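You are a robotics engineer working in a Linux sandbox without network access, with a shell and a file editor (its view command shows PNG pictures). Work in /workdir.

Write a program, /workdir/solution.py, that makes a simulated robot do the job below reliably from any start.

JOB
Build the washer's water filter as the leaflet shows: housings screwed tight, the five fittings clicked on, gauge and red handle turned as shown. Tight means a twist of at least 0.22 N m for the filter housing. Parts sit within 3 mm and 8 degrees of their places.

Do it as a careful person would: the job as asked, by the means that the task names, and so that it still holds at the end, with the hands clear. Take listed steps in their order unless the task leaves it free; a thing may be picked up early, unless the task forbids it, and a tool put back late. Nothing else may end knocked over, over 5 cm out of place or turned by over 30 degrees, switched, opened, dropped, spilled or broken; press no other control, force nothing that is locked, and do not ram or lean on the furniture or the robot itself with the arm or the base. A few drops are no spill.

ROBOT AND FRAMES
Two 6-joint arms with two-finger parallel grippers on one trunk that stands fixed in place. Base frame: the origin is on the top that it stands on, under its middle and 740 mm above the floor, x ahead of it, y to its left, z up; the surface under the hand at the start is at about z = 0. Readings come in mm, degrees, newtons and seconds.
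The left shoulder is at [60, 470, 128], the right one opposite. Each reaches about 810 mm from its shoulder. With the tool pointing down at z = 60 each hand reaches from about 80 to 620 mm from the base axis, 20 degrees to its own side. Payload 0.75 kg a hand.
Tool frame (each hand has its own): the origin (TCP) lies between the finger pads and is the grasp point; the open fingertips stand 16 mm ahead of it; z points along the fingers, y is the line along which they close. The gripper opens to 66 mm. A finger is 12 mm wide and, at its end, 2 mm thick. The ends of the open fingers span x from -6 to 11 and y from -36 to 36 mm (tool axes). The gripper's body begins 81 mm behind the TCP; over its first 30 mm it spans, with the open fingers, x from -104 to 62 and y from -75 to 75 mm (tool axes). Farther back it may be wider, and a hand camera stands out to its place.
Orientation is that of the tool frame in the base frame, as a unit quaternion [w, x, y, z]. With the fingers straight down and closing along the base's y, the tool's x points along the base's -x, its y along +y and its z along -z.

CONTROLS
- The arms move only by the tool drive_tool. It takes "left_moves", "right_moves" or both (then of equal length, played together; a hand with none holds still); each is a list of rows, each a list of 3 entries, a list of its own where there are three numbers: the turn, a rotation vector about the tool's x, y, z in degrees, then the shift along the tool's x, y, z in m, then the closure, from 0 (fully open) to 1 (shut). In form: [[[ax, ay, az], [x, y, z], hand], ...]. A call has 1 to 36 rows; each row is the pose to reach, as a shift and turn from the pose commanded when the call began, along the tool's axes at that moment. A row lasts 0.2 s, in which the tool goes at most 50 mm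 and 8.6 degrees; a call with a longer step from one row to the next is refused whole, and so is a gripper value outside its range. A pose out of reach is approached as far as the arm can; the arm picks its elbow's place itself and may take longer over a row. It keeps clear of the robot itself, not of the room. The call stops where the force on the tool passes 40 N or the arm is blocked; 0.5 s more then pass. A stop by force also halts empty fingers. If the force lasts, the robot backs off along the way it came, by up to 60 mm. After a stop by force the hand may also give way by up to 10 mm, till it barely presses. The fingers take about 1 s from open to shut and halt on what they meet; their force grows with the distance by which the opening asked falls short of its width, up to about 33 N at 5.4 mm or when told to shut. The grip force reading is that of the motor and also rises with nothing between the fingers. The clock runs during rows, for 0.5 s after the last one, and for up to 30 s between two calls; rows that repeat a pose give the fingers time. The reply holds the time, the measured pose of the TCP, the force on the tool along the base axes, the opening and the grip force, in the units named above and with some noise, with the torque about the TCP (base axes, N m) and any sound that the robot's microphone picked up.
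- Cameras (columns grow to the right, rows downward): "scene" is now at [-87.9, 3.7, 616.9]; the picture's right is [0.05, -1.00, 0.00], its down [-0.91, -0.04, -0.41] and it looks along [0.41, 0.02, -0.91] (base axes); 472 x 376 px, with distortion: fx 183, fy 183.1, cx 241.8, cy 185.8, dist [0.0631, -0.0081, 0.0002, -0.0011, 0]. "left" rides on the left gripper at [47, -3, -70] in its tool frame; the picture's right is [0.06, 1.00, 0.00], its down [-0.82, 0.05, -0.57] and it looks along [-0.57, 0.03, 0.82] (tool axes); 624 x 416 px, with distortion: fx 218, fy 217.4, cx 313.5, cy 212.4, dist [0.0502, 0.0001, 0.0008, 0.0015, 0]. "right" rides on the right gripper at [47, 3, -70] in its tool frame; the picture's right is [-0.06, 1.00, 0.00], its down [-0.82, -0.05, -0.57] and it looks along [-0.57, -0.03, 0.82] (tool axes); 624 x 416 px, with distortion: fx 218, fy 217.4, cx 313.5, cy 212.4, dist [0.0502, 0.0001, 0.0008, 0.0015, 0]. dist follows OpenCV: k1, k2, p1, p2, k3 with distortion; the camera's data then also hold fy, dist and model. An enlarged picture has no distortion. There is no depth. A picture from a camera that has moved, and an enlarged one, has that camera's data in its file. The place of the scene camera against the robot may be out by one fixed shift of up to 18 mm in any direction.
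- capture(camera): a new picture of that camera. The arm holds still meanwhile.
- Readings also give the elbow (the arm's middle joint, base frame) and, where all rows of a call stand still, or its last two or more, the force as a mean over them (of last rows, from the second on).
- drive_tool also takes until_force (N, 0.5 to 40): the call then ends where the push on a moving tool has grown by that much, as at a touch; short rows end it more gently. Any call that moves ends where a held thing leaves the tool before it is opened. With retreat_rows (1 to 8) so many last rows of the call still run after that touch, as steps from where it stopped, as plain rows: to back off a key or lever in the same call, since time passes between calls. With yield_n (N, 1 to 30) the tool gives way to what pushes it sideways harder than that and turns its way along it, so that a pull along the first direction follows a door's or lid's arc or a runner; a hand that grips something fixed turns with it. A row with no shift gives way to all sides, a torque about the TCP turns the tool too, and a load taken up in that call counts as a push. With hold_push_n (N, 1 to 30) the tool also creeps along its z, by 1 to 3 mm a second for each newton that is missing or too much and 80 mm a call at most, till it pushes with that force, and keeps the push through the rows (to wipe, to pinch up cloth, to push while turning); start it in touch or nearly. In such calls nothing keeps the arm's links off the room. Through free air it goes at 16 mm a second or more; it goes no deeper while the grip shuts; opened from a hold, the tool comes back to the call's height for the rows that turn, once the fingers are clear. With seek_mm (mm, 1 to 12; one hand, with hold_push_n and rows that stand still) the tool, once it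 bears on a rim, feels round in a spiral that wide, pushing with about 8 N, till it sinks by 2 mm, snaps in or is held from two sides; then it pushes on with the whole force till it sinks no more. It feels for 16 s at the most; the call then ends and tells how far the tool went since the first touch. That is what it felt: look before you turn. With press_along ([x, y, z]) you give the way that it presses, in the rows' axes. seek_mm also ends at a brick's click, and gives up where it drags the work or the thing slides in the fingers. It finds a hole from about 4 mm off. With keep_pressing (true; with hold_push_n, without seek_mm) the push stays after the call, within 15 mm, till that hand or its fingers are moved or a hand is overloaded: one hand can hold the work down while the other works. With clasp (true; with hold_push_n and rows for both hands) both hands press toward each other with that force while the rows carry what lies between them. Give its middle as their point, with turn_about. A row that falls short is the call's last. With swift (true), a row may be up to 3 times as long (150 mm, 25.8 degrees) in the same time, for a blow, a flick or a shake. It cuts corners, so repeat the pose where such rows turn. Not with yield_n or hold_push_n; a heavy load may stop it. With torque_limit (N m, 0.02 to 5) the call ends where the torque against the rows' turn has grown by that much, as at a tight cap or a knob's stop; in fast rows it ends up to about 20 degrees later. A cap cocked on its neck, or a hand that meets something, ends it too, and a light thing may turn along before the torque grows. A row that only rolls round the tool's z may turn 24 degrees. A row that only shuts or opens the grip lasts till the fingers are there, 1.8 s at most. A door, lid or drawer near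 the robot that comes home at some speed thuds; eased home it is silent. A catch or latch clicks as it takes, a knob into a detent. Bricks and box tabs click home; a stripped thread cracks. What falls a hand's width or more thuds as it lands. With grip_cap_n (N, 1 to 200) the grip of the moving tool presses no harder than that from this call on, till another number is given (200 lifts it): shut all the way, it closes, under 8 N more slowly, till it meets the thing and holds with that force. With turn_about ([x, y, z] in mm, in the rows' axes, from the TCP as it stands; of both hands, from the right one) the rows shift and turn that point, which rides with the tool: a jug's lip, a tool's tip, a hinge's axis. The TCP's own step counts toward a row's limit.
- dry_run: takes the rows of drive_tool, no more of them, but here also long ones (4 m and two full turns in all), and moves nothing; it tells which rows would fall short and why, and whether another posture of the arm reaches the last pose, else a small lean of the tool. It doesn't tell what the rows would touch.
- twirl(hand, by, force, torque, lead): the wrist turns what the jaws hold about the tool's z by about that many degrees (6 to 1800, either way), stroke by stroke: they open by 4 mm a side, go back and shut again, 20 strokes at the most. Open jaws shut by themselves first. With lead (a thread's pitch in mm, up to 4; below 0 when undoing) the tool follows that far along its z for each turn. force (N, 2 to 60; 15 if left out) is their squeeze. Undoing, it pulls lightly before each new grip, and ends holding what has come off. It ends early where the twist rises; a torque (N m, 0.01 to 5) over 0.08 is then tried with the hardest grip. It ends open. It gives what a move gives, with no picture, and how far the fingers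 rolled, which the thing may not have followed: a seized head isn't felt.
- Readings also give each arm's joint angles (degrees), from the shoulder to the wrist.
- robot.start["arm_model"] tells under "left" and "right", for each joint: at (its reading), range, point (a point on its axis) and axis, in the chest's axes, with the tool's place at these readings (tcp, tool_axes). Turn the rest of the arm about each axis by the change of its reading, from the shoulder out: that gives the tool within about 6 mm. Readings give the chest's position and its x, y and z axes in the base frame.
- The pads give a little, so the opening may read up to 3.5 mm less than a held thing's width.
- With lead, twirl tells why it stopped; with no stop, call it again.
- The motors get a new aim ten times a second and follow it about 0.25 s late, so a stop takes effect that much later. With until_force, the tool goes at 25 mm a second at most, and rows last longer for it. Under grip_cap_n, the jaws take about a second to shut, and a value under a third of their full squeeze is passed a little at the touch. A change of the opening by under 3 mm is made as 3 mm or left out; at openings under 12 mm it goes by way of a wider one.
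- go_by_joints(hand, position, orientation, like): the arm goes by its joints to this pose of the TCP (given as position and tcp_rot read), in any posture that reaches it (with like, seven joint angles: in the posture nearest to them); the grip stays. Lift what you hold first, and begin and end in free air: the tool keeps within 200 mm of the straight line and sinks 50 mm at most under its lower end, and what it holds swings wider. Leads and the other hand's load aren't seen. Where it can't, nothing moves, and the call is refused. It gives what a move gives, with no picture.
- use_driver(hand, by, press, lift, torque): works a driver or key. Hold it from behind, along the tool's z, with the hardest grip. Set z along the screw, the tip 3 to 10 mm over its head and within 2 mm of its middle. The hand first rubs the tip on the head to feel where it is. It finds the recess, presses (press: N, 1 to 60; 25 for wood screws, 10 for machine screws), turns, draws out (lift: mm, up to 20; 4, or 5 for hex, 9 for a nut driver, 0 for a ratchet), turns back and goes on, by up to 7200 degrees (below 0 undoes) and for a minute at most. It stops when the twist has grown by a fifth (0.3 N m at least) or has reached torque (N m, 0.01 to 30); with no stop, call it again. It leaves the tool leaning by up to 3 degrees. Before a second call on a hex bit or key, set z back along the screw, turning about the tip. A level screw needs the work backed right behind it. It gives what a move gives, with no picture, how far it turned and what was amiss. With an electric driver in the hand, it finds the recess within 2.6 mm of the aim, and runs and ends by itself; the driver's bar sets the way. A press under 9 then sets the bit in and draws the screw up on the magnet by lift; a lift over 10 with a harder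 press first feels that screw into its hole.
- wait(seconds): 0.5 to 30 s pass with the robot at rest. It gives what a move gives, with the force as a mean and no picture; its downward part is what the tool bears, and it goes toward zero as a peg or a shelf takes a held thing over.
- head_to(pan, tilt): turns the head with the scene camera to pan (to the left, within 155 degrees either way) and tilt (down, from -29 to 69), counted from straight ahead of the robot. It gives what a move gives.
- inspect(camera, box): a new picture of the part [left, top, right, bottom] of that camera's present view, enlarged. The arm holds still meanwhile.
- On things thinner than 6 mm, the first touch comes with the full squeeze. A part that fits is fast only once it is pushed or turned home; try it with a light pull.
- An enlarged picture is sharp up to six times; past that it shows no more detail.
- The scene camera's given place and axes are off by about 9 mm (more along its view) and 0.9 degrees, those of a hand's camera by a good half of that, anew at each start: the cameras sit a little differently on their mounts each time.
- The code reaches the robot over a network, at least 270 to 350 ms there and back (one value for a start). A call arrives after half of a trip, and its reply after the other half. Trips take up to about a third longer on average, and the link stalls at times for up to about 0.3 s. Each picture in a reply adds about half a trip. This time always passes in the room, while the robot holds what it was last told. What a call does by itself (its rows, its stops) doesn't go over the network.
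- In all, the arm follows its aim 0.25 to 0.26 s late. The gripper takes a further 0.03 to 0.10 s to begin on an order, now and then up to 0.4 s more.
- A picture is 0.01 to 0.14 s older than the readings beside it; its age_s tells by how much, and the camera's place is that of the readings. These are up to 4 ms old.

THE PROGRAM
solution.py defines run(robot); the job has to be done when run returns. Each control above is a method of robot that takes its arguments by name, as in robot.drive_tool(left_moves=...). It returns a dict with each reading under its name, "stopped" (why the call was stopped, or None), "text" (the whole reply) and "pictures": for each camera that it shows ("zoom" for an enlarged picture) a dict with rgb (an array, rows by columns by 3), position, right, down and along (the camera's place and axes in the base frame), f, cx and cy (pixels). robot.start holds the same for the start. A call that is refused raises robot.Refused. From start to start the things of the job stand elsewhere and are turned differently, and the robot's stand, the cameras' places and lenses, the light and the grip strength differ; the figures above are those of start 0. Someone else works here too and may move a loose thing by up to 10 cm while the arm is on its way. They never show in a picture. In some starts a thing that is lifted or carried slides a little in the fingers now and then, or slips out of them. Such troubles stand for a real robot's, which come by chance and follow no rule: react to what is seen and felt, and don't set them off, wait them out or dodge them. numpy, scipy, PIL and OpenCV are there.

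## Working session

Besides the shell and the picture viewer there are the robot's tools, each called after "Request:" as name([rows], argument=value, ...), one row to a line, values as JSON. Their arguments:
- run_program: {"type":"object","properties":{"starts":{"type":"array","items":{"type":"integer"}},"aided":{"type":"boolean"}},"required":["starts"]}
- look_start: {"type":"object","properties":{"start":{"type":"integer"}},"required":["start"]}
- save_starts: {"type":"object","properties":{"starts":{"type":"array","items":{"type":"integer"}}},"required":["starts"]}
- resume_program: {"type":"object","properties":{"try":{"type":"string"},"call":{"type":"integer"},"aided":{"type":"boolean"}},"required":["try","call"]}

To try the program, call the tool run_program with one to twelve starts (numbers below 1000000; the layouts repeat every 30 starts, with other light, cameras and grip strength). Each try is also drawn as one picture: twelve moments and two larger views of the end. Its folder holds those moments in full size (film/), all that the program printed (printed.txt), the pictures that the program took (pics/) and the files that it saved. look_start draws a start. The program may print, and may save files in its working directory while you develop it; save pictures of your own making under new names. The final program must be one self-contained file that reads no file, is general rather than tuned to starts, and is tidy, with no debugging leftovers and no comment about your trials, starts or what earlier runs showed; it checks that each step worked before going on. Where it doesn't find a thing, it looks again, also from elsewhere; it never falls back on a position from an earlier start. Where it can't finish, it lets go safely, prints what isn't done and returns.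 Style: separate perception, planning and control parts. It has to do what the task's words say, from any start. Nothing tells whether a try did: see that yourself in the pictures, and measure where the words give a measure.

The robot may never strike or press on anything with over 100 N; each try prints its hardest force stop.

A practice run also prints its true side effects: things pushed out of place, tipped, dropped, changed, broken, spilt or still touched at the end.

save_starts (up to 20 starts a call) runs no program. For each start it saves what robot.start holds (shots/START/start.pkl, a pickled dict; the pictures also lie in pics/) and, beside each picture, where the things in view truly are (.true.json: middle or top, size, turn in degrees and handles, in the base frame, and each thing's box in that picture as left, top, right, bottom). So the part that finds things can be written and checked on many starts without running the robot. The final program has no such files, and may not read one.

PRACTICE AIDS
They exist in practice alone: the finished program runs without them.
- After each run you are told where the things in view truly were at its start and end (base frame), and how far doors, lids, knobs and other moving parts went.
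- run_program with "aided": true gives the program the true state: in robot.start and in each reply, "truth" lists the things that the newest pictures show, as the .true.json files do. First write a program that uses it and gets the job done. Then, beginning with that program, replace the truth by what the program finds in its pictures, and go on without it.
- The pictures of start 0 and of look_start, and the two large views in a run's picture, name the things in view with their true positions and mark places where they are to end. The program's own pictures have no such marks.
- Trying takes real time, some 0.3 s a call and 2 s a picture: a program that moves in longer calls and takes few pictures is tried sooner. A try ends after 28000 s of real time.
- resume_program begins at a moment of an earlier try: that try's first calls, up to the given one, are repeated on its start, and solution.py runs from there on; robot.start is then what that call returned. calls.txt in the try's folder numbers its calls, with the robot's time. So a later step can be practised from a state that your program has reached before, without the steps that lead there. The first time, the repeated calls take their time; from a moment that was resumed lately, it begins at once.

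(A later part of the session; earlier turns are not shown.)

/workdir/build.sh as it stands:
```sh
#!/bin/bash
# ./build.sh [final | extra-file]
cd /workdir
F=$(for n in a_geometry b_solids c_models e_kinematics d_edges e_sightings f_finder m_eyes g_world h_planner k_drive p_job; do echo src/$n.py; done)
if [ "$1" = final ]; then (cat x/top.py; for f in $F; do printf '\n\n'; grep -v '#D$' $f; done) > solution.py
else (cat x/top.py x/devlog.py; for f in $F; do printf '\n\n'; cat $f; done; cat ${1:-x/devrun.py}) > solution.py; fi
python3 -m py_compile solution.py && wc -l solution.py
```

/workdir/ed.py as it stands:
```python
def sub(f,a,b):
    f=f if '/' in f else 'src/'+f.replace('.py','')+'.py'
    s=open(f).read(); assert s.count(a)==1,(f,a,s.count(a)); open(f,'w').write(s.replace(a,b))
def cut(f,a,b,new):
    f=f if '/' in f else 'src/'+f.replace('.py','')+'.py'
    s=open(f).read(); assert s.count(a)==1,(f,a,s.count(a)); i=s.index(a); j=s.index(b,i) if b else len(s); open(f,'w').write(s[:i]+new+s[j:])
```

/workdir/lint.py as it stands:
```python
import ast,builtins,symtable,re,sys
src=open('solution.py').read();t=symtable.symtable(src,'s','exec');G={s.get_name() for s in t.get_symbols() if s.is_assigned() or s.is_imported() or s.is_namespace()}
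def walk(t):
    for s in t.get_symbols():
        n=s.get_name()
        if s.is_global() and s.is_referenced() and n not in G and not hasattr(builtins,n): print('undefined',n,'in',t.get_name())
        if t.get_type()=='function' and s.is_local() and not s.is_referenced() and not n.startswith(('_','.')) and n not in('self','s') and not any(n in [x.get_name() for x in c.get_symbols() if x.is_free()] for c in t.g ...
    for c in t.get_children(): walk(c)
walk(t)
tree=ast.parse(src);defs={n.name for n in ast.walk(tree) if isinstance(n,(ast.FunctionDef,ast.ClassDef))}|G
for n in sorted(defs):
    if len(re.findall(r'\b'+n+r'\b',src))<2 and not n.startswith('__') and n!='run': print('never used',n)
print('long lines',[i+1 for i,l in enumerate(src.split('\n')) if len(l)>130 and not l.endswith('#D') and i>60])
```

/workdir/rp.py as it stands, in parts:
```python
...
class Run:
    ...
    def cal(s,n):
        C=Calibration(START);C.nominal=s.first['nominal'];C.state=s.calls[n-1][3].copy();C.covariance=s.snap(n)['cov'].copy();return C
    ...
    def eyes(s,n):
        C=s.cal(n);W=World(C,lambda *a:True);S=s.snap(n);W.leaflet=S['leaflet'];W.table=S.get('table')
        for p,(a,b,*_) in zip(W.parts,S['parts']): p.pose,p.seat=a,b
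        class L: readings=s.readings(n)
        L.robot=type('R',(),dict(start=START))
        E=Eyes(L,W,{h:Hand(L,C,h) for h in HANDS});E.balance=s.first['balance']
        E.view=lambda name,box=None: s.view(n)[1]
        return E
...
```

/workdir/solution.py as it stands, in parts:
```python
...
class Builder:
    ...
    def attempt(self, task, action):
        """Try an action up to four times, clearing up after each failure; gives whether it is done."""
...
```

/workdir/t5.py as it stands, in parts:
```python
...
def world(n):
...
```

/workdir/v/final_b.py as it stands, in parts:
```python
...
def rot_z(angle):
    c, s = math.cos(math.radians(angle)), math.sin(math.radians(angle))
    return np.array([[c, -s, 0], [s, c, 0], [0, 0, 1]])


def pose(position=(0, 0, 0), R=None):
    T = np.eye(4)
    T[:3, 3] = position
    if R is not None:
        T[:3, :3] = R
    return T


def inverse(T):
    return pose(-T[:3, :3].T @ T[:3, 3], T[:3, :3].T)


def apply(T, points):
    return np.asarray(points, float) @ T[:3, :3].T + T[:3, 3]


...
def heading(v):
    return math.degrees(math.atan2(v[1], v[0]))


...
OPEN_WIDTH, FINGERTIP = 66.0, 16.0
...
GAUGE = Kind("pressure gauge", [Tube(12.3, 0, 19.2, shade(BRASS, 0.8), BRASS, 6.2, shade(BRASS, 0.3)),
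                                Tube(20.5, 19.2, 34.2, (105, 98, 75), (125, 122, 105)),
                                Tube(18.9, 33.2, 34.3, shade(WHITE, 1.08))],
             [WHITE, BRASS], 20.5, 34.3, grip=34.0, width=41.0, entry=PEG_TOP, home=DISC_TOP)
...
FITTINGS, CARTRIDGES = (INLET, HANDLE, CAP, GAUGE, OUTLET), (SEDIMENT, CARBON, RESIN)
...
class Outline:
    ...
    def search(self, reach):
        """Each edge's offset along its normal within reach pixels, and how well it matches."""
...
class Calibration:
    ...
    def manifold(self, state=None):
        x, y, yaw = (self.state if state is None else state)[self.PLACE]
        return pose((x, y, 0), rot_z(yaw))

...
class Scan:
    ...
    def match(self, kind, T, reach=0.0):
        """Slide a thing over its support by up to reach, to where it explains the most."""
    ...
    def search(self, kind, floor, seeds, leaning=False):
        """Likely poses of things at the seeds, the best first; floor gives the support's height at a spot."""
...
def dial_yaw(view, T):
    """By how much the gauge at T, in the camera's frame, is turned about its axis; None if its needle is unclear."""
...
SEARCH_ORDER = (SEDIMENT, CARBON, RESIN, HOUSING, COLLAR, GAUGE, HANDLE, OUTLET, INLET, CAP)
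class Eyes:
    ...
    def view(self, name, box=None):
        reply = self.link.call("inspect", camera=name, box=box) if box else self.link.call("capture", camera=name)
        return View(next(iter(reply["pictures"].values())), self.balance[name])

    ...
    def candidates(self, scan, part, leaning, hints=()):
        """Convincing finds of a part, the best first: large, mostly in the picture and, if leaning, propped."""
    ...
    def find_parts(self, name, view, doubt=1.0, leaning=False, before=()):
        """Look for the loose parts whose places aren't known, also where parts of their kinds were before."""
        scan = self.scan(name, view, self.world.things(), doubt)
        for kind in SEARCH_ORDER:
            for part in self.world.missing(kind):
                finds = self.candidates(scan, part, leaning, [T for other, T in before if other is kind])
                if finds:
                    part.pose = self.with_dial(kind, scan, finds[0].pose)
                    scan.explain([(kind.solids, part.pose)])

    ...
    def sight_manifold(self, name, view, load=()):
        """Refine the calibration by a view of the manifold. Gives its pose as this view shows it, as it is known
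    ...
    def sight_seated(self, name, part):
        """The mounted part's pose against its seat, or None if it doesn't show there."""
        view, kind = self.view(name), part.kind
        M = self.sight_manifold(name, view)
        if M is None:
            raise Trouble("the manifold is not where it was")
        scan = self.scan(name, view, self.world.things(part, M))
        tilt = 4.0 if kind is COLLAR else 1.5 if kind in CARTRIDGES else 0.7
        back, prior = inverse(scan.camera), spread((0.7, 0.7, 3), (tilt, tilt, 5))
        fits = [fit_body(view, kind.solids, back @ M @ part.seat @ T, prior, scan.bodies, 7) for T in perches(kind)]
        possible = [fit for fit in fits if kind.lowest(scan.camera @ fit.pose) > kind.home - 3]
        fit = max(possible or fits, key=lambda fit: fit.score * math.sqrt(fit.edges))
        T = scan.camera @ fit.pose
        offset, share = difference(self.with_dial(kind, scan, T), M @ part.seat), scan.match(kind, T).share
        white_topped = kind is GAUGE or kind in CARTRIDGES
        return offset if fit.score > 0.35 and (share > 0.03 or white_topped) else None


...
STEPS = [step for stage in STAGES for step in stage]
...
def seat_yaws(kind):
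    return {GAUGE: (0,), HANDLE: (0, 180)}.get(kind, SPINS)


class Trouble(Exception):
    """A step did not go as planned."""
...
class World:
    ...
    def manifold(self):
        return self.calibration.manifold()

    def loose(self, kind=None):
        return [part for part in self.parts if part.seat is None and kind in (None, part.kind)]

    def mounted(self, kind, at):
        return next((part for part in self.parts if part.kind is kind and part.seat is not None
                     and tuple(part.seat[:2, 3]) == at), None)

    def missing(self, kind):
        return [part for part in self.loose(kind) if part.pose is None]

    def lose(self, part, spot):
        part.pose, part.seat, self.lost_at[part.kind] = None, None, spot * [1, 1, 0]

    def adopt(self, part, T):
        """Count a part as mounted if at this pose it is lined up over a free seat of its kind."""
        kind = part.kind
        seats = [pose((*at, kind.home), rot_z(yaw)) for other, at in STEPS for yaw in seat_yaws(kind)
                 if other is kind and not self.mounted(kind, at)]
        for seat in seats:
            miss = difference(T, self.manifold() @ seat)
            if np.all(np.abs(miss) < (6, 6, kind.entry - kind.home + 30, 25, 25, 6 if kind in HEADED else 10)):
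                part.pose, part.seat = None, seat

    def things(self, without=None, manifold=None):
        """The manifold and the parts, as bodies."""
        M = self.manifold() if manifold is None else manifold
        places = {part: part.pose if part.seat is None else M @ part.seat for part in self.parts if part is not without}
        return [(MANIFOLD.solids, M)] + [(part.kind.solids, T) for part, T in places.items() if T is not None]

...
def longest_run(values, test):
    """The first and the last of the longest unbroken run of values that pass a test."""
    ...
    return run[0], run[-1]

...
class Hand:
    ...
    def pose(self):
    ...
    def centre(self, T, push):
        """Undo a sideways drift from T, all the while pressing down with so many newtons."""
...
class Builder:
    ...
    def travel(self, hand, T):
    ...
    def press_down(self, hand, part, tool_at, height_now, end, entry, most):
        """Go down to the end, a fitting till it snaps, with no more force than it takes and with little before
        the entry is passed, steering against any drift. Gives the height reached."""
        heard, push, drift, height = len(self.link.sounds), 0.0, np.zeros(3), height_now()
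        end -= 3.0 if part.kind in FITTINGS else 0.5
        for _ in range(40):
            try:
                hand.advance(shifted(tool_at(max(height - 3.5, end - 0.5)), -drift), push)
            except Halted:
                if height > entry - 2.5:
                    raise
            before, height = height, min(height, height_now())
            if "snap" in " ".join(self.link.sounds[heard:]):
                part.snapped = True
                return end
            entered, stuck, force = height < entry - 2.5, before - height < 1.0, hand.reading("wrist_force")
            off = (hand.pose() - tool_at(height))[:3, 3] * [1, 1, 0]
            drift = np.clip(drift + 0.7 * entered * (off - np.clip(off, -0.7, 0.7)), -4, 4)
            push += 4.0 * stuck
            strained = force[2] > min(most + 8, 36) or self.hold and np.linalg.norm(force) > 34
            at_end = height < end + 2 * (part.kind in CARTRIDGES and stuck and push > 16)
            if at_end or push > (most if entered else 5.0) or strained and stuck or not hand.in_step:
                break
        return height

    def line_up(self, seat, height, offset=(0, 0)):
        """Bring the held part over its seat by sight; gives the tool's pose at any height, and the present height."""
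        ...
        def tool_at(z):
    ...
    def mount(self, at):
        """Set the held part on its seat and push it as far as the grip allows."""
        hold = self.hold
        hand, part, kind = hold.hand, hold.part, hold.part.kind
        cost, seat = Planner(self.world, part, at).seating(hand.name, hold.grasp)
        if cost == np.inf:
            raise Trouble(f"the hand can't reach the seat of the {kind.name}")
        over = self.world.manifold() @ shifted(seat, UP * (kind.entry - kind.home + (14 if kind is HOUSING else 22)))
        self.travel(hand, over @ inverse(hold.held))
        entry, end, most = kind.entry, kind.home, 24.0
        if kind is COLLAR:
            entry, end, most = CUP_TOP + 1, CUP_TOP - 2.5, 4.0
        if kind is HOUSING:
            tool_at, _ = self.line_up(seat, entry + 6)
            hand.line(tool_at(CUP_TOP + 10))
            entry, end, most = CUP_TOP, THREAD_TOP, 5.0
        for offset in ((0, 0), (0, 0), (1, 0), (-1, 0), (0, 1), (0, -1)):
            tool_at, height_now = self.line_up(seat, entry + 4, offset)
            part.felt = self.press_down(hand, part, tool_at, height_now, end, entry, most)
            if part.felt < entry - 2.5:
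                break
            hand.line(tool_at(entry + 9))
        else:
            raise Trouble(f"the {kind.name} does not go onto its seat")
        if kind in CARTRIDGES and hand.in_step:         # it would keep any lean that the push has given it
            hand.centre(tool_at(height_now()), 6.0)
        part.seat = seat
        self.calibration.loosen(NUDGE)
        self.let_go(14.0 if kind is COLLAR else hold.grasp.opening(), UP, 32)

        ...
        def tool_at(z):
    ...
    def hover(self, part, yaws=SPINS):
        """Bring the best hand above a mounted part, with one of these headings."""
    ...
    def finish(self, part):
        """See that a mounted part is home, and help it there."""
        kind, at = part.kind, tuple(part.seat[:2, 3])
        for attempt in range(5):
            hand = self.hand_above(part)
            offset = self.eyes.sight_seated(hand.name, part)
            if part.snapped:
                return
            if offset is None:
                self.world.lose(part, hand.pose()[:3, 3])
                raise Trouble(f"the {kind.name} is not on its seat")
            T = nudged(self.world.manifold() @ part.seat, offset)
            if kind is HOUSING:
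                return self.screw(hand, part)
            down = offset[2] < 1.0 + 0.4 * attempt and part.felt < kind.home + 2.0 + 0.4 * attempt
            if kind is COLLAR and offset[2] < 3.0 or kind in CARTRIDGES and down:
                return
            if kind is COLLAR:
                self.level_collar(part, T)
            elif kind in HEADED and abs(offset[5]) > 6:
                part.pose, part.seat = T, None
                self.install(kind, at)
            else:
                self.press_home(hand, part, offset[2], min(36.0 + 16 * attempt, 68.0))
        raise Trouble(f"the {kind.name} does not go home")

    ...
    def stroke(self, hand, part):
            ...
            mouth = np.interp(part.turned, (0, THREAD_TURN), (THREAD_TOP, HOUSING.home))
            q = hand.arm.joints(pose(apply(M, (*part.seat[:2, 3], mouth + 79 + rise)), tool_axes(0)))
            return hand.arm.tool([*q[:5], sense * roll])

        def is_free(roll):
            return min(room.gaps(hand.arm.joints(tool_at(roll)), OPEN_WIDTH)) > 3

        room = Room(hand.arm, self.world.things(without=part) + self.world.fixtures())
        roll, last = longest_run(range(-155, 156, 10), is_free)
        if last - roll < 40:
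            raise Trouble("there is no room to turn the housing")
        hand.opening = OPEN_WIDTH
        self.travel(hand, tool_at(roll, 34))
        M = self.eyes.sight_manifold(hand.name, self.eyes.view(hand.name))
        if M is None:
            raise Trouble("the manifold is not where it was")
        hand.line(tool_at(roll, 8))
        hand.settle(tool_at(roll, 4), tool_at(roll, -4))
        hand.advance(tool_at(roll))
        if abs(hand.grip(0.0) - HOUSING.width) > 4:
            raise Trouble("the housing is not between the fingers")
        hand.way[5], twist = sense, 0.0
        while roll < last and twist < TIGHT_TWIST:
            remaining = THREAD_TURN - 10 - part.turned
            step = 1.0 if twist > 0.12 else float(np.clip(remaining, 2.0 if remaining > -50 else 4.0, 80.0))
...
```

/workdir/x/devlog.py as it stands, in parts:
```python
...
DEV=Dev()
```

View /workdir/v/s220a.png

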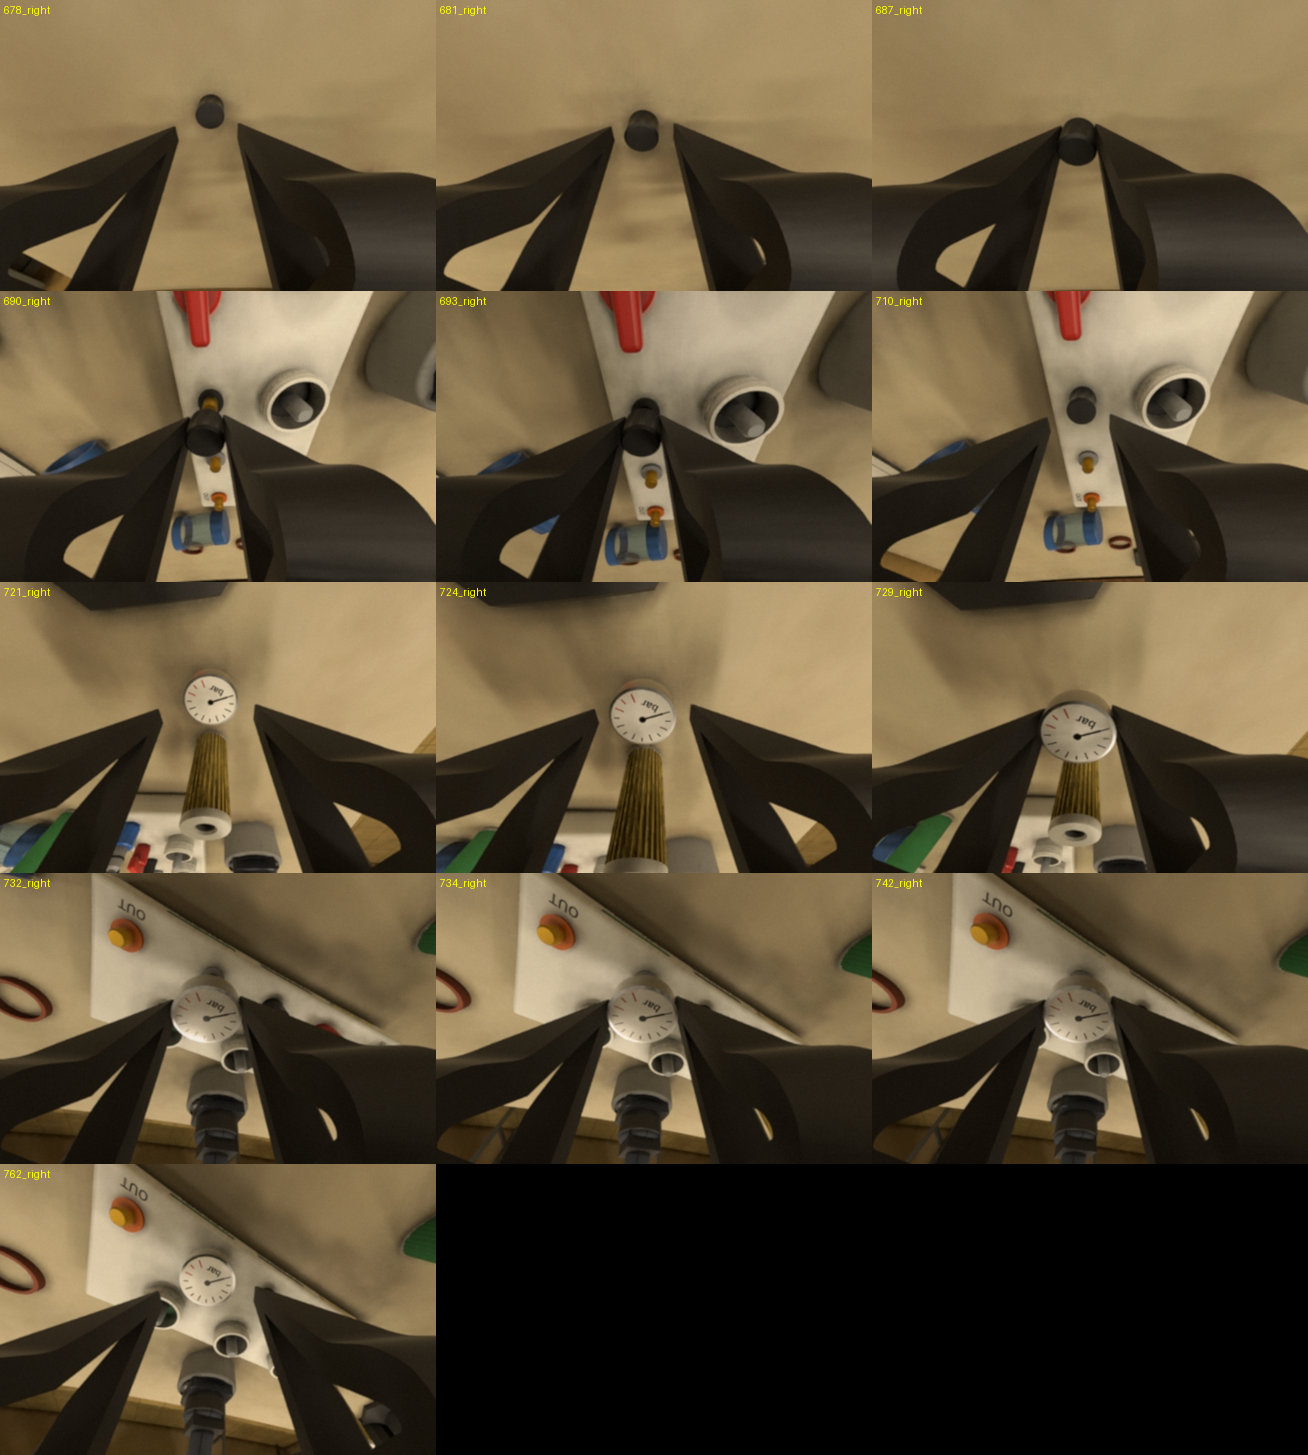

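View /workdir/v/s220b.png

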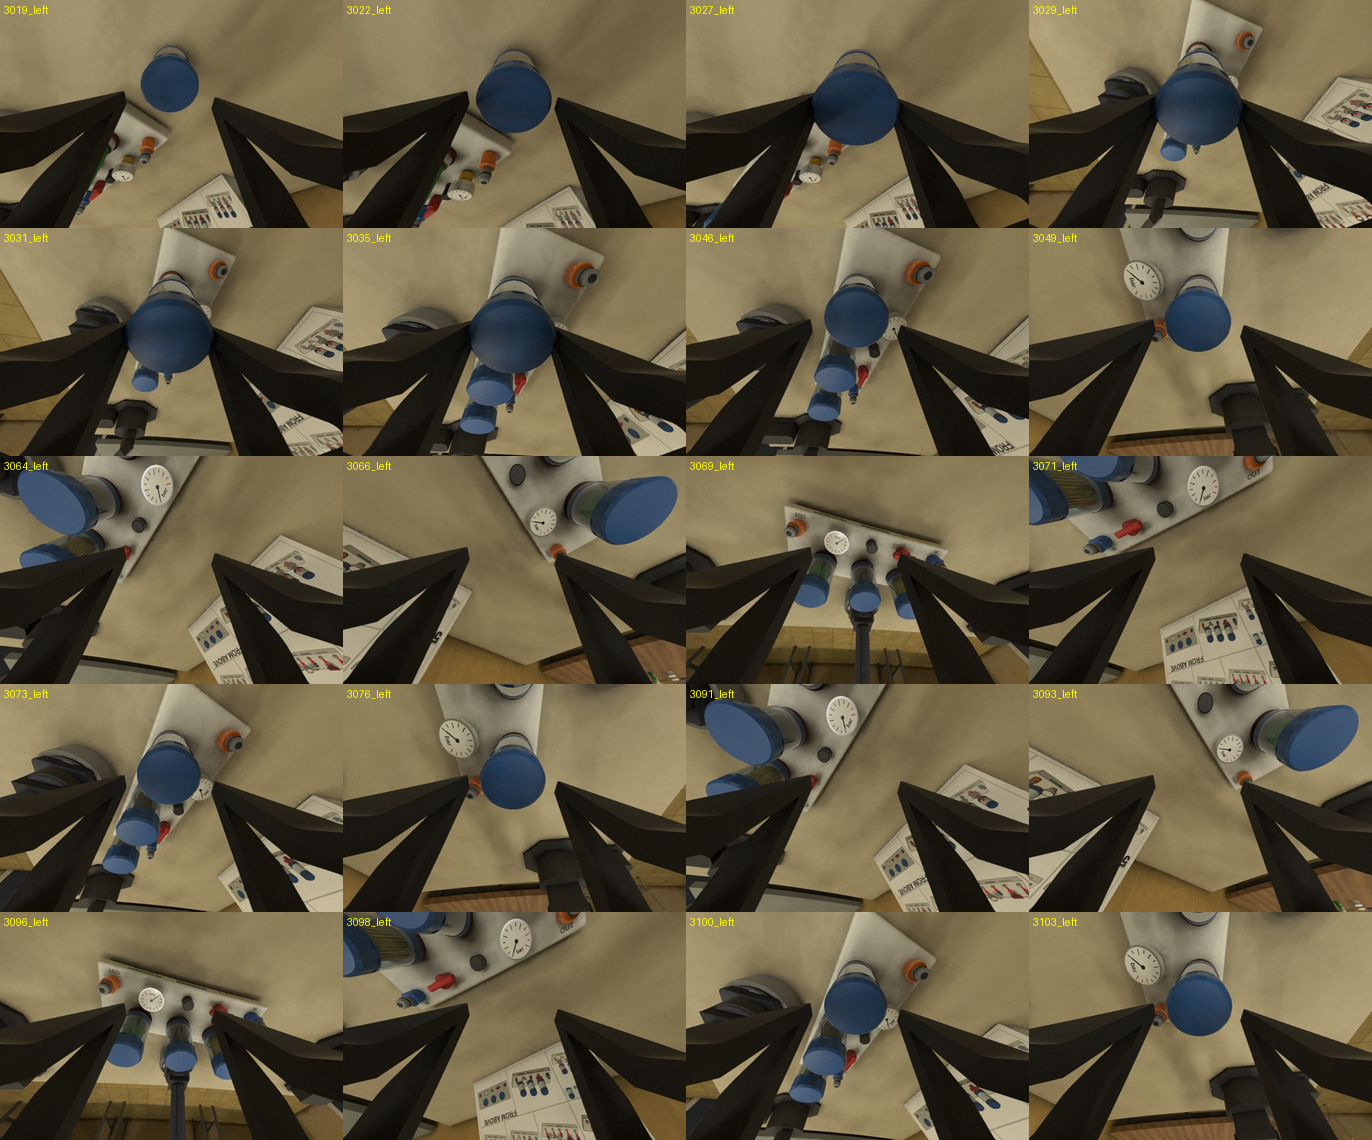

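```bash
cd /workdir && python3 - <<'EOF'
from ed import *
# a gauge counts as seen where its needle shows
sub('m_eyes','''        white_topped = kind is GAUGE or kind in CARTRIDGES
        return offset if fit.score > 0.35 and (share > 0.03 or white_topped) else None''',
'''        white_topped = kind is GAUGE or kind in CARTRIDGES
        needle = kind is GAUGE and dial_yaw(view, fit.pose) is not None
        return offset if needle or fit.score > 0.35 and (share > 0.03 or white_topped) else None''')
# a lost part is also looked for on its seats
sub('m_eyes','''        """Look for the loose parts whose places aren't known, also where parts of their kinds were before."""''',
'''        """Look for the loose parts whose places aren't known: also where parts of their kinds were before, and,
        if one was lost, on its seats."""''')
sub('m_eyes','''                finds = self.candidates(scan, part, leaning, [T for other, T in before if other is kind])
''','''                seats = self.world.free_seats(kind) if kind in self.world.lost_at else []
                hints = [self.world.manifold() @ pose((*at, kind.home + rise)) for at in seats for rise in (0, 8, 16)]
                finds = self.candidates(scan, part, leaning, hints + [T for other, T in before if other is kind])
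''')
sub('g_world','''    def missing(self, kind):
''','''    def free_seats(self, kind):
        return [at for other, at in STEPS if other is kind and not self.mounted(kind, at)]

    def missing(self, kind):
''')
sub('g_world','''        seats = [pose((*at, kind.home), rot_z(yaw)) for other, at in STEPS for yaw in seat_yaws(kind)
                 if other is kind and not self.mounted(kind, at)]
        for seat in seats:
''','''        for seat in [pose((*at, kind.home), rot_z(yaw)) for at in self.free_seats(kind) for yaw in seat_yaws(kind)]:
''')
# a second look from another side
sub('p_job','''            if part.snapped:
                return
            if offset is None:
''','''            if part.snapped:
                return
            if offset is None:
                hand = self.hover(part, heading(hand.pose()[:3, 1]) - 90 + np.arange(60, 301, 15))
                offset = self.eyes.sight_seated(hand.name, part)
            if offset is None:
''')
sub('p_job','''        roll, last = longest_run(range(-155, 156, 10), is_free)
        if last - roll < 40:
            raise Trouble("there is no room to turn the housing")
        hand.opening = OPEN_WIDTH
        self.travel(hand, tool_at(roll, 34))
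        M = self.eyes.sight_manifold(hand.name, self.eyes.view(hand.name))
        if M is None:
            raise Trouble("the manifold is not where it was")
''','''        first, last = longest_run(range(-155, 156, 10), is_free)
        if last - first < 40:
            raise Trouble("there is no room to turn the housing")
        hand.opening = OPEN_WIDTH
        for roll in range(first, last - 39, 40):            # the stroke begins where the manifold shows
            self.travel(hand, tool_at(roll, 34))
            seen = self.eyes.sight_manifold(hand.name, self.eyes.view(hand.name))
            if seen is not None:
                break
        else:
            raise Trouble("the manifold is not where it was")
        M = seen
''')
EOF
cat > t18.py <<'EOF'
# cartridges: felt height and seen rise against the true top
import re,glob,numpy as np
rows=[]
for f in sorted(glob.glob('runs/0[23][3-7]_start*/log.txt')):
    cur=None
    for l in open(f):
        m=re.search(r'== (\w+ \w+|\w+)',l)
        if m: cur=m.group(1) if 'cartridge' in m.group(1) else None;last=None;k=0;continue
        if not cur: continue
        m=re.search(r'push ([\d.]+) height ([\d.]+).* w ([\d.]+)',l)
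        if m: last=tuple(map(float,m.groups()))
        m=re.search(r'seated [\d.]+ \d+ \[(.*?)\].*z \[([\d.]+), ([\d.]+)\].*tilt (\d+)',l)
        if m and last:
            o=np.array(m.group(1).split(),float);rows.append((last[2]>30,last[0],last[1],o[2],(float(m.group(2))+float(m.group(3)))/2-80,k));k+=1
r=np.array(rows)
for g in (1,0):
    print('gripped' if g else 'fingertips')
    for lo,hi in((30,34),(34,34.5),(34.5,35),(35,35.5),(35.5,36),(36,36.5),(36.5,37),(37,38),(38,70)):
        s=r[(r[:,0]==g)&(r[:,2]>=lo)&(r[:,2]<hi)]
        if len(s): print(' felt',lo,hi,'n',len(s),'true rise',np.percentile(s[:,4],[0,50,90,100]).round(1),'seen',np.percentile(s[:,3],[0,50,100]).round(1))
EOF
python3 t18.py
```

```text
gripped
 felt 30 34 n 50 true rise [0.  0.  0.5 1. ] seen [-1.4 -0.5  0.1]
 felt 34 34.5 n 72 true rise [0.  0.2 1.  1.5] seen [-1.1 -0.3  1.6]
 felt 34.5 35 n 25 true rise [0.  0.5 1.3 1.5] seen [-0.5  0.   1.2]
 felt 35 35.5 n 1 true rise [1.5 1.5 1.5 1.5] seen [0.3 0.3 0.3]
 felt 35.5 36 n 4 true rise [1.5 2.  2.4 2.5] seen [1.1 1.4 2. ]
 felt 36 36.5 n 4 true rise [2.5 2.5 2.8 3. ] seen [1.1 1.9 2.4]
 felt 38 70 n 21 true rise [ 3.5 13.5 15.5 16.5] seen [ 3.3 12.3 15.2]
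fingertips
 felt 34 34.5 n 1 true rise [0.5 0.5 0.5 0.5] seen [-0.1 -0.1 -0.1]
 felt 34.5 35 n 5 true rise [0.  0.5 0.5 0.5] seen [-2.3  0.1  1.3]
 felt 35 35.5 n 14 true rise [0.  0.5 0.5 0.5] seen [-1.9  0.1  1.6]
 felt 35.5 36 n 4 true rise [0.5 0.8 1.  1. ] seen [0.1 0.4 0.6]
 felt 36 36.5 n 3 true rise [0.5 1.  1.  1. ] seen [0.1 0.4 0.9]
 felt 36.5 37 n 2 true rise [1. 1. 1. 1.] seen [-0.6 -0.5 -0.4]
 felt 38 70 n 3 true rise [5.5 7.  7.8 8. ] seen [1.5 3.4 3.8]
```

```bash
cd /workdir && python3 - <<'EOF'
import re,glob,numpy as np
for f in sorted(glob.glob('runs/0[23][3-7]_start*/log.txt')):
    cur=None
    for l in open(f):
        m=re.search(r'== (\w+ \w+|\w+)',l)
        if m: cur=m.group(1) if 'cartridge' in m.group(1) else None;last=None;prev='';continue
        if not cur: continue
        m=re.search(r'push ([\d.]+) height ([\d.]+) off \[(.*?)\].* w ([\d.]+)',l)
        if m: last=m.groups()
        m=re.search(r'seated [\d.]+ \d+ \[(.*?)\].*TRUE (xy \[.*?\] z \[.*?\]).*tilt (\d+)',l)
        if m and last:
            now=m.group(2)+' tilt '+m.group(3)
            if float(last[3])<30: print(f[5:-8],last[:3],'|',prev,'->',now)
            prev=now
EOF
```

```text
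023_start41 ('28.0', '35.4', '-0.63  0.45') | xy [1.  0.1] z [48.0, 141.0] tilt 2 -> xy [1.  0.1] z [34.0, 127.0] tilt 2
023_start42 ('36.0', '36.6', '-2.    0.08') | xy [0.7 1.6] z [41.0, 136.0] tilt 4 -> xy [-0.1  0.5] z [34.0, 128.0] tilt 3
024_start38 ('28.0', '35.1', '-0.19 -0.21') | xy [ 0. -1.] z [49.0, 142.0] tilt 1 -> xy [ 0. -1.] z [34.0, 126.0] tilt 1
024_start39 ('36.0', '36.8', '0.19 1.14') | xy [-1.1 -0.9] z [50.0, 143.0] tilt 1 -> xy [-1.1  0.1] z [34.0, 128.0] tilt 3
024_start44 ('28.0', '35.6', '-1.68  1.18') | xy [-0.  -0.9] z [36.0, 129.0] tilt 1 -> xy [-1.  -1.1] z [34.0, 127.0] tilt 2
024_start44 ('28.0', '35.0', '-1.11  0.06') | xy [ 1.2 -0.4] z [48.0, 141.0] tilt 2 -> xy [ 0.2 -0.5] z [34.0, 127.0] tilt 1
024_start44 ('16.0', '35.0', '-0.51  0.07') | xy [ 0.5 -0.2] z [36.0, 129.0] tilt 1 -> xy [ 0.5 -0.2] z [34.0, 126.0] tilt 0
024_start45 ('28.0', '34.4', '-1.15 -0.16') | xy [ 2.  -0.1] z [47.0, 140.0] tilt 2 -> xy [ 1.  -0.1] z [34.0, 127.0] tilt 2
024_start46 ('16.0', '34.8', '-0.23 -0.97') | xy [0.5 0.6] z [34.0, 126.0] tilt 1 -> xy [-0.5  0.9] z [34.0, 126.0] tilt 0
024_start47 ('24.0', '35.9', '-1.01 -1.12') | xy [ 1. -0.] z [42.0, 135.0] tilt 1 -> xy [ 1. -0.] z [34.0, 128.0] tilt 3
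024_start49 ('20.0', '36.2', '-0.12  2.55') | xy [-1. -1.] z [37.0, 130.0] tilt 1 -> xy [-2. -1.] z [34.0, 128.0] tilt 2
024_start61 ('16.0', '35.4', '-0.23 -0.23') | xy [-1.  -0.6] z [36.0, 129.0] tilt 1 -> xy [-1.  -0.6] z [34.0, 127.0] tilt 1
024_start63 ('32.0', '35.0', '-0.35  0.91') | xy [ 1.5 -1.4] z [49.0, 142.0] tilt 2 -> xy [ 0.5 -0.5] z [34.0, 127.0] tilt 1
027_start51 ('16.0', '34.9', '-1.2   0.25') | xy [-1.4 -0.4] z [37.0, 129.0] tilt 1 -> xy [-1.4 -0.4] z [34.0, 127.0] tilt 1
027_start51 ('32.0', '35.1', ' 0.26 -1.03') | xy [-1.5  0.8] z [48.0, 141.0] tilt 1 -> xy [-0.7 -0.4] z [34.0, 126.0] tilt 0
027_start51 ('16.0', '35.5', '-0.68 -0.15') | xy [1.1 0.5] z [36.0, 129.0] tilt 1 -> xy [1.3 1.5] z [34.0, 127.0] tilt 2
027_start53 ('32.0', '35.4', '-0.41  0.77') | xy [1. 1.] z [41.0, 133.0] tilt 1 -> xy [0. 1.] z [34.0, 126.0] tilt 0
027_start54 ('24.0', '35.4', '-0.82  0.97') | xy [-0.7  0.2] z [42.0, 135.0] tilt 1 -> xy [-0.4 -0.8] z [34.0, 127.0] tilt 1
027_start56 ('16.0', '34.7', '0.5  1.21') | xy [-0.4  1. ] z [35.0, 129.0] tilt 3 -> xy [-0.4  1. ] z [34.0, 127.0] tilt 1
027_start59 ('36.0', '43.6', '-1.17 -1.48') | xy [-1.4  0.5] z [42.0, 136.0] tilt 3 -> xy [-2.3  1.6] z [41.0, 135.0] tilt 4
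027_start59 ('36.0', '42.3', '-0.53 -1.4 ') | xy [-2.3  1.6] z [41.0, 135.0] tilt 4 -> xy [-1.3  1.5] z [40.0, 134.0] tilt 4
027_start59 ('36.0', '41.3', '-0.1 -1.4') | xy [-1.3  1.5] z [40.0, 134.0] tilt 4 -> xy [-1.4  0.5] z [38.0, 133.0] tilt 4
033_start59 ('32.0', '35.7', '-0.61 -0.9 ') | xy [-1.4  0.5] z [42.0, 136.0] tilt 2 -> xy [-1.4  0.5] z [34.0, 128.0] tilt 3
033_start68 ('28.0', '35.1', '-1.92  0.76') | xy [2.5 0.5] z [45.0, 139.0] tilt 3 -> xy [1.5 0.5] z [34.0, 127.0] tilt 2
033_start69 ('28.0', '36.4', '0.09 1.92') | xy [-1.   1.1] z [49.0, 143.0] tilt 2 -> xy [-0.1  0.1] z [34.0, 128.0] tilt 3
033_start73 ('16.0', '34.9', ' 0.1  -0.37') | xy [-1.5  0.4] z [35.0, 128.0] tilt 1 -> xy [-1.5  0.4] z [34.0, 127.0] tilt 1
034_start59 ('16.0', '35.3', '-0.84 -0.03') | xy [-0.5  0.1] z [36.0, 128.0] tilt 1 -> xy [-0.5  0.1] z [34.0, 127.0] tilt 1
034_start75 ('32.0', '35.0', '-2.69 -0.88') | xy [ 1.  -0.1] z [42.0, 135.0] tilt 1 -> xy [ 1.  -0.1] z [34.0, 127.0] tilt 2
034_start77 ('32.0', '34.7', '-1.44 -0.2 ') | xy [ 0.5 -0. ] z [49.0, 142.0] tilt 1 -> xy [ 0.5 -0. ] z [34.0, 126.0] tilt 0
034_start79 ('32.0', '36.3', '-0.41  0.76') | xy [-1.  0.] z [44.0, 136.0] tilt 0 -> xy [-1.  0.] z [34.0, 127.0] tilt 2
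034_start81 ('32.0', '35.4', '-0.7  -0.61') | xy [ 0.5 -1.5] z [47.0, 140.0] tilt 1 -> xy [-0.5 -1.3] z [34.0, 127.0] tilt 1
034_start83 ('36.0', '35.3', '-0.25 -1.28') | xy [-2. -1.] z [47.0, 140.0] tilt 1 -> xy [-1. -1.] z [34.0, 127.0] tilt 1
```

```bash
cd /workdir && python3 - <<'EOF'
from ed import *
sub('p_job','''        if kind in CARTRIDGES and hand.in_step:         # it would keep any lean that the push has given it
            hand.centre(tool_at(height_now()), 6.0)
''','')
sub('p_job','''                break
        return height
''','''                break
        if part.kind in CARTRIDGES and hand.in_step:        # it would keep any lean that the push has given it
            hand.centre(tool_at(height_now()), 6.0)
        return height
''')
sub('p_job','''            down = offset[2] < 1.0 + 0.4 * attempt and part.felt < kind.home + 2.0 + 0.4 * attempt
''','''            down = offset[2] < 1.0 + 0.4 * attempt and part.felt < kind.home + (2.0 + 0.4 * attempt if attempt else 0)
''')
EOF
./build.sh && python3 lint.py | grep -v unused; cat > t19.py <<'EOF'
# pretend a just-mounted part was lost; is it found on its seat again (and nothing found on a bare seat)?
from rp import *
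import time
DEV.note=lambda *a: None;DEV.found=lambda *a: None
for run in sys.argv[1:]:
    R=Run(run);L=open(R.d+'/log.txt').read().split('\n');kind=None;done=set()
    for l in L:
        m=re.match(r'\s*(\d+) == (.*) \((.*), (.*)\)',l)
        if m: kind=next(k for k in SEARCH_ORDER if k.name==m.group(2));at=(float(m.group(3)),float(m.group(4)))
        m=re.match(r'\s*(\d+)\s+seated',l)
        if not m or (kind,at) in done: continue
        done.add((kind,at));n=int(m.group(1));E=R.eyes(n);W=E.world;name,v=R.view(n)
        part=W.mounted(kind,at)
        if part is None: print(n,kind.name,'not mounted in snap');continue
        W.lose(part,np.zeros(3));t=time.time();E.find_parts(name,v)
        s='none' if part.pose is None else np.round(apply(inverse(W.manifold()),part.pose[:3,3])-(*at,kind.home),1)
        if part.pose is not None: W.adopt(part,part.pose)
        print(run,n,kind.name,s,'adopted' if part.seat is not None else '--','%.1fs'%(time.time()-t))
EOF
python3 t19.py 034_start75 034_start80 2>&1 | tail -30
```

```text
2437 solution.py
long lines [62, 2434]
034_start75 425 inlet coupling none -- 0.6s
034_start75 647 valve handle [ 2.2 -0.4 -3. ] adopted 1.6s
034_start75 681 bleed cap [11.6  4.1  4.4] -- 0.6s
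034_start75 712 pressure gauge [-0.2  0.2 -0.3] adopted 1.0s
034_start75 782 outlet coupling none -- 0.2s
034_start75 811 collar [-0.3  2.   0.6] adopted 0.5s
034_start75 833 collar [-0.1  0.5  0.7] adopted 0.5s
034_start75 860 collar [ 0.2 -1.2  1.1] adopted 0.6s
034_start75 954 sediment cartridge none -- 0.6s
034_start75 1035 carbon cartridge none -- 0.2s
1083 resin cartridge not mounted in snap
1167 housing not mounted in snap
1311 housing not mounted in snap
1497 housing not mounted in snap
034_start80 114 inlet coupling none -- 0.4s
034_start80 189 valve handle [ 1.  -0.1 -1.9] adopted 2.2s
034_start80 224 bleed cap none -- 0.9s
034_start80 253 pressure gauge [-0.3  0.  -0.1] adopted 1.7s
034_start80 331 outlet coupling none -- 0.4s
034_start80 357 collar [-0.1  0.2  0.7] adopted 0.5s
034_start80 385 collar none -- 0.4s
034_start80 449 collar none -- 0.3s
034_start80 590 sediment cartridge none -- 0.2s
034_start80 634 carbon cartridge none -- 0.2s
034_start80 677 resin cartridge none -- 0.3s
768 housing not mounted in snap
913 housing not mounted in snap
1122 housing not mounted in snap
```

```bash
cd /workdir && cat > t20.py <<'EOF'
# is anything found on a bare seat?
from rp import *
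DEV.note=lambda *a: None;DEV.found=lambda *a: None
tot=0
for run in sys.argv[1:]:
    R=Run(run);L=open(R.d+'/log.txt').read().split('\n')
    ns=[int(m.group(1)) for l in L for m in [re.match(r'\s*(\d+)\s+manifold (left|right)',l)] if m]
    ns=sorted(set(ns));ns=[n for n in ns if n in R.files]
    seated=[int(m.group(1)) for l in L for m in [re.match(r'\s*(\d+)\s+seated',l)] if m]
    for n in ns[6:12]+seated[:11]:
        E=R.eyes(n);W=E.world;name,v=R.view(n)
        if n in ns[6:12]:
            E.calibration.state=R.cal(seated[0]).state
        scan=E.scan(name,v,W.things());M=W.manifold()
        for kind in SEARCH_ORDER:
            if not W.loose(kind) or any(p.pose is None for p in W.loose(kind)): continue
            part=W.loose(kind)[0]
            scan.seeds=lambda kind: []
            hints=[M@pose((*at,kind.home+r)) for at in W.free_seats(kind) for r in (0,8,16)];tot+=len(hints)
            for f in E.candidates(scan,part,False,hints)[:1]:
                print(run,n,kind.name,np.round(apply(inverse(M),f.pose[:3,3])),round(f.area),round(float(f.share),2),round(f.score,2))
print(tot)
EOF
timeout 560 python3 t20.py 034_start75 034_start80 034_start52 2>&1 | tail -30
```

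```text
1551
```

```bash
cd /workdir
tail -5 solution.py
```

```text
        if not u and RETEST:
            part=b.world.mounted(HOUSING,CUPS[2]);hand=b.hand_above(part);b.eyes.sight_seated(hand.name,part);DEV.note('RETEST',part.turned);b.screw(hand,part);b.park(hand)
    except Exception: DEV.note(traceback.format_exc());print(traceback.format_exc()[-700:])
    finally: DEV.note('real s',round(time.time()-t0),{k:round(v) for k,v in DEV.real.items()},time.ctime(t0));DEV.save()
RETEST=False
```

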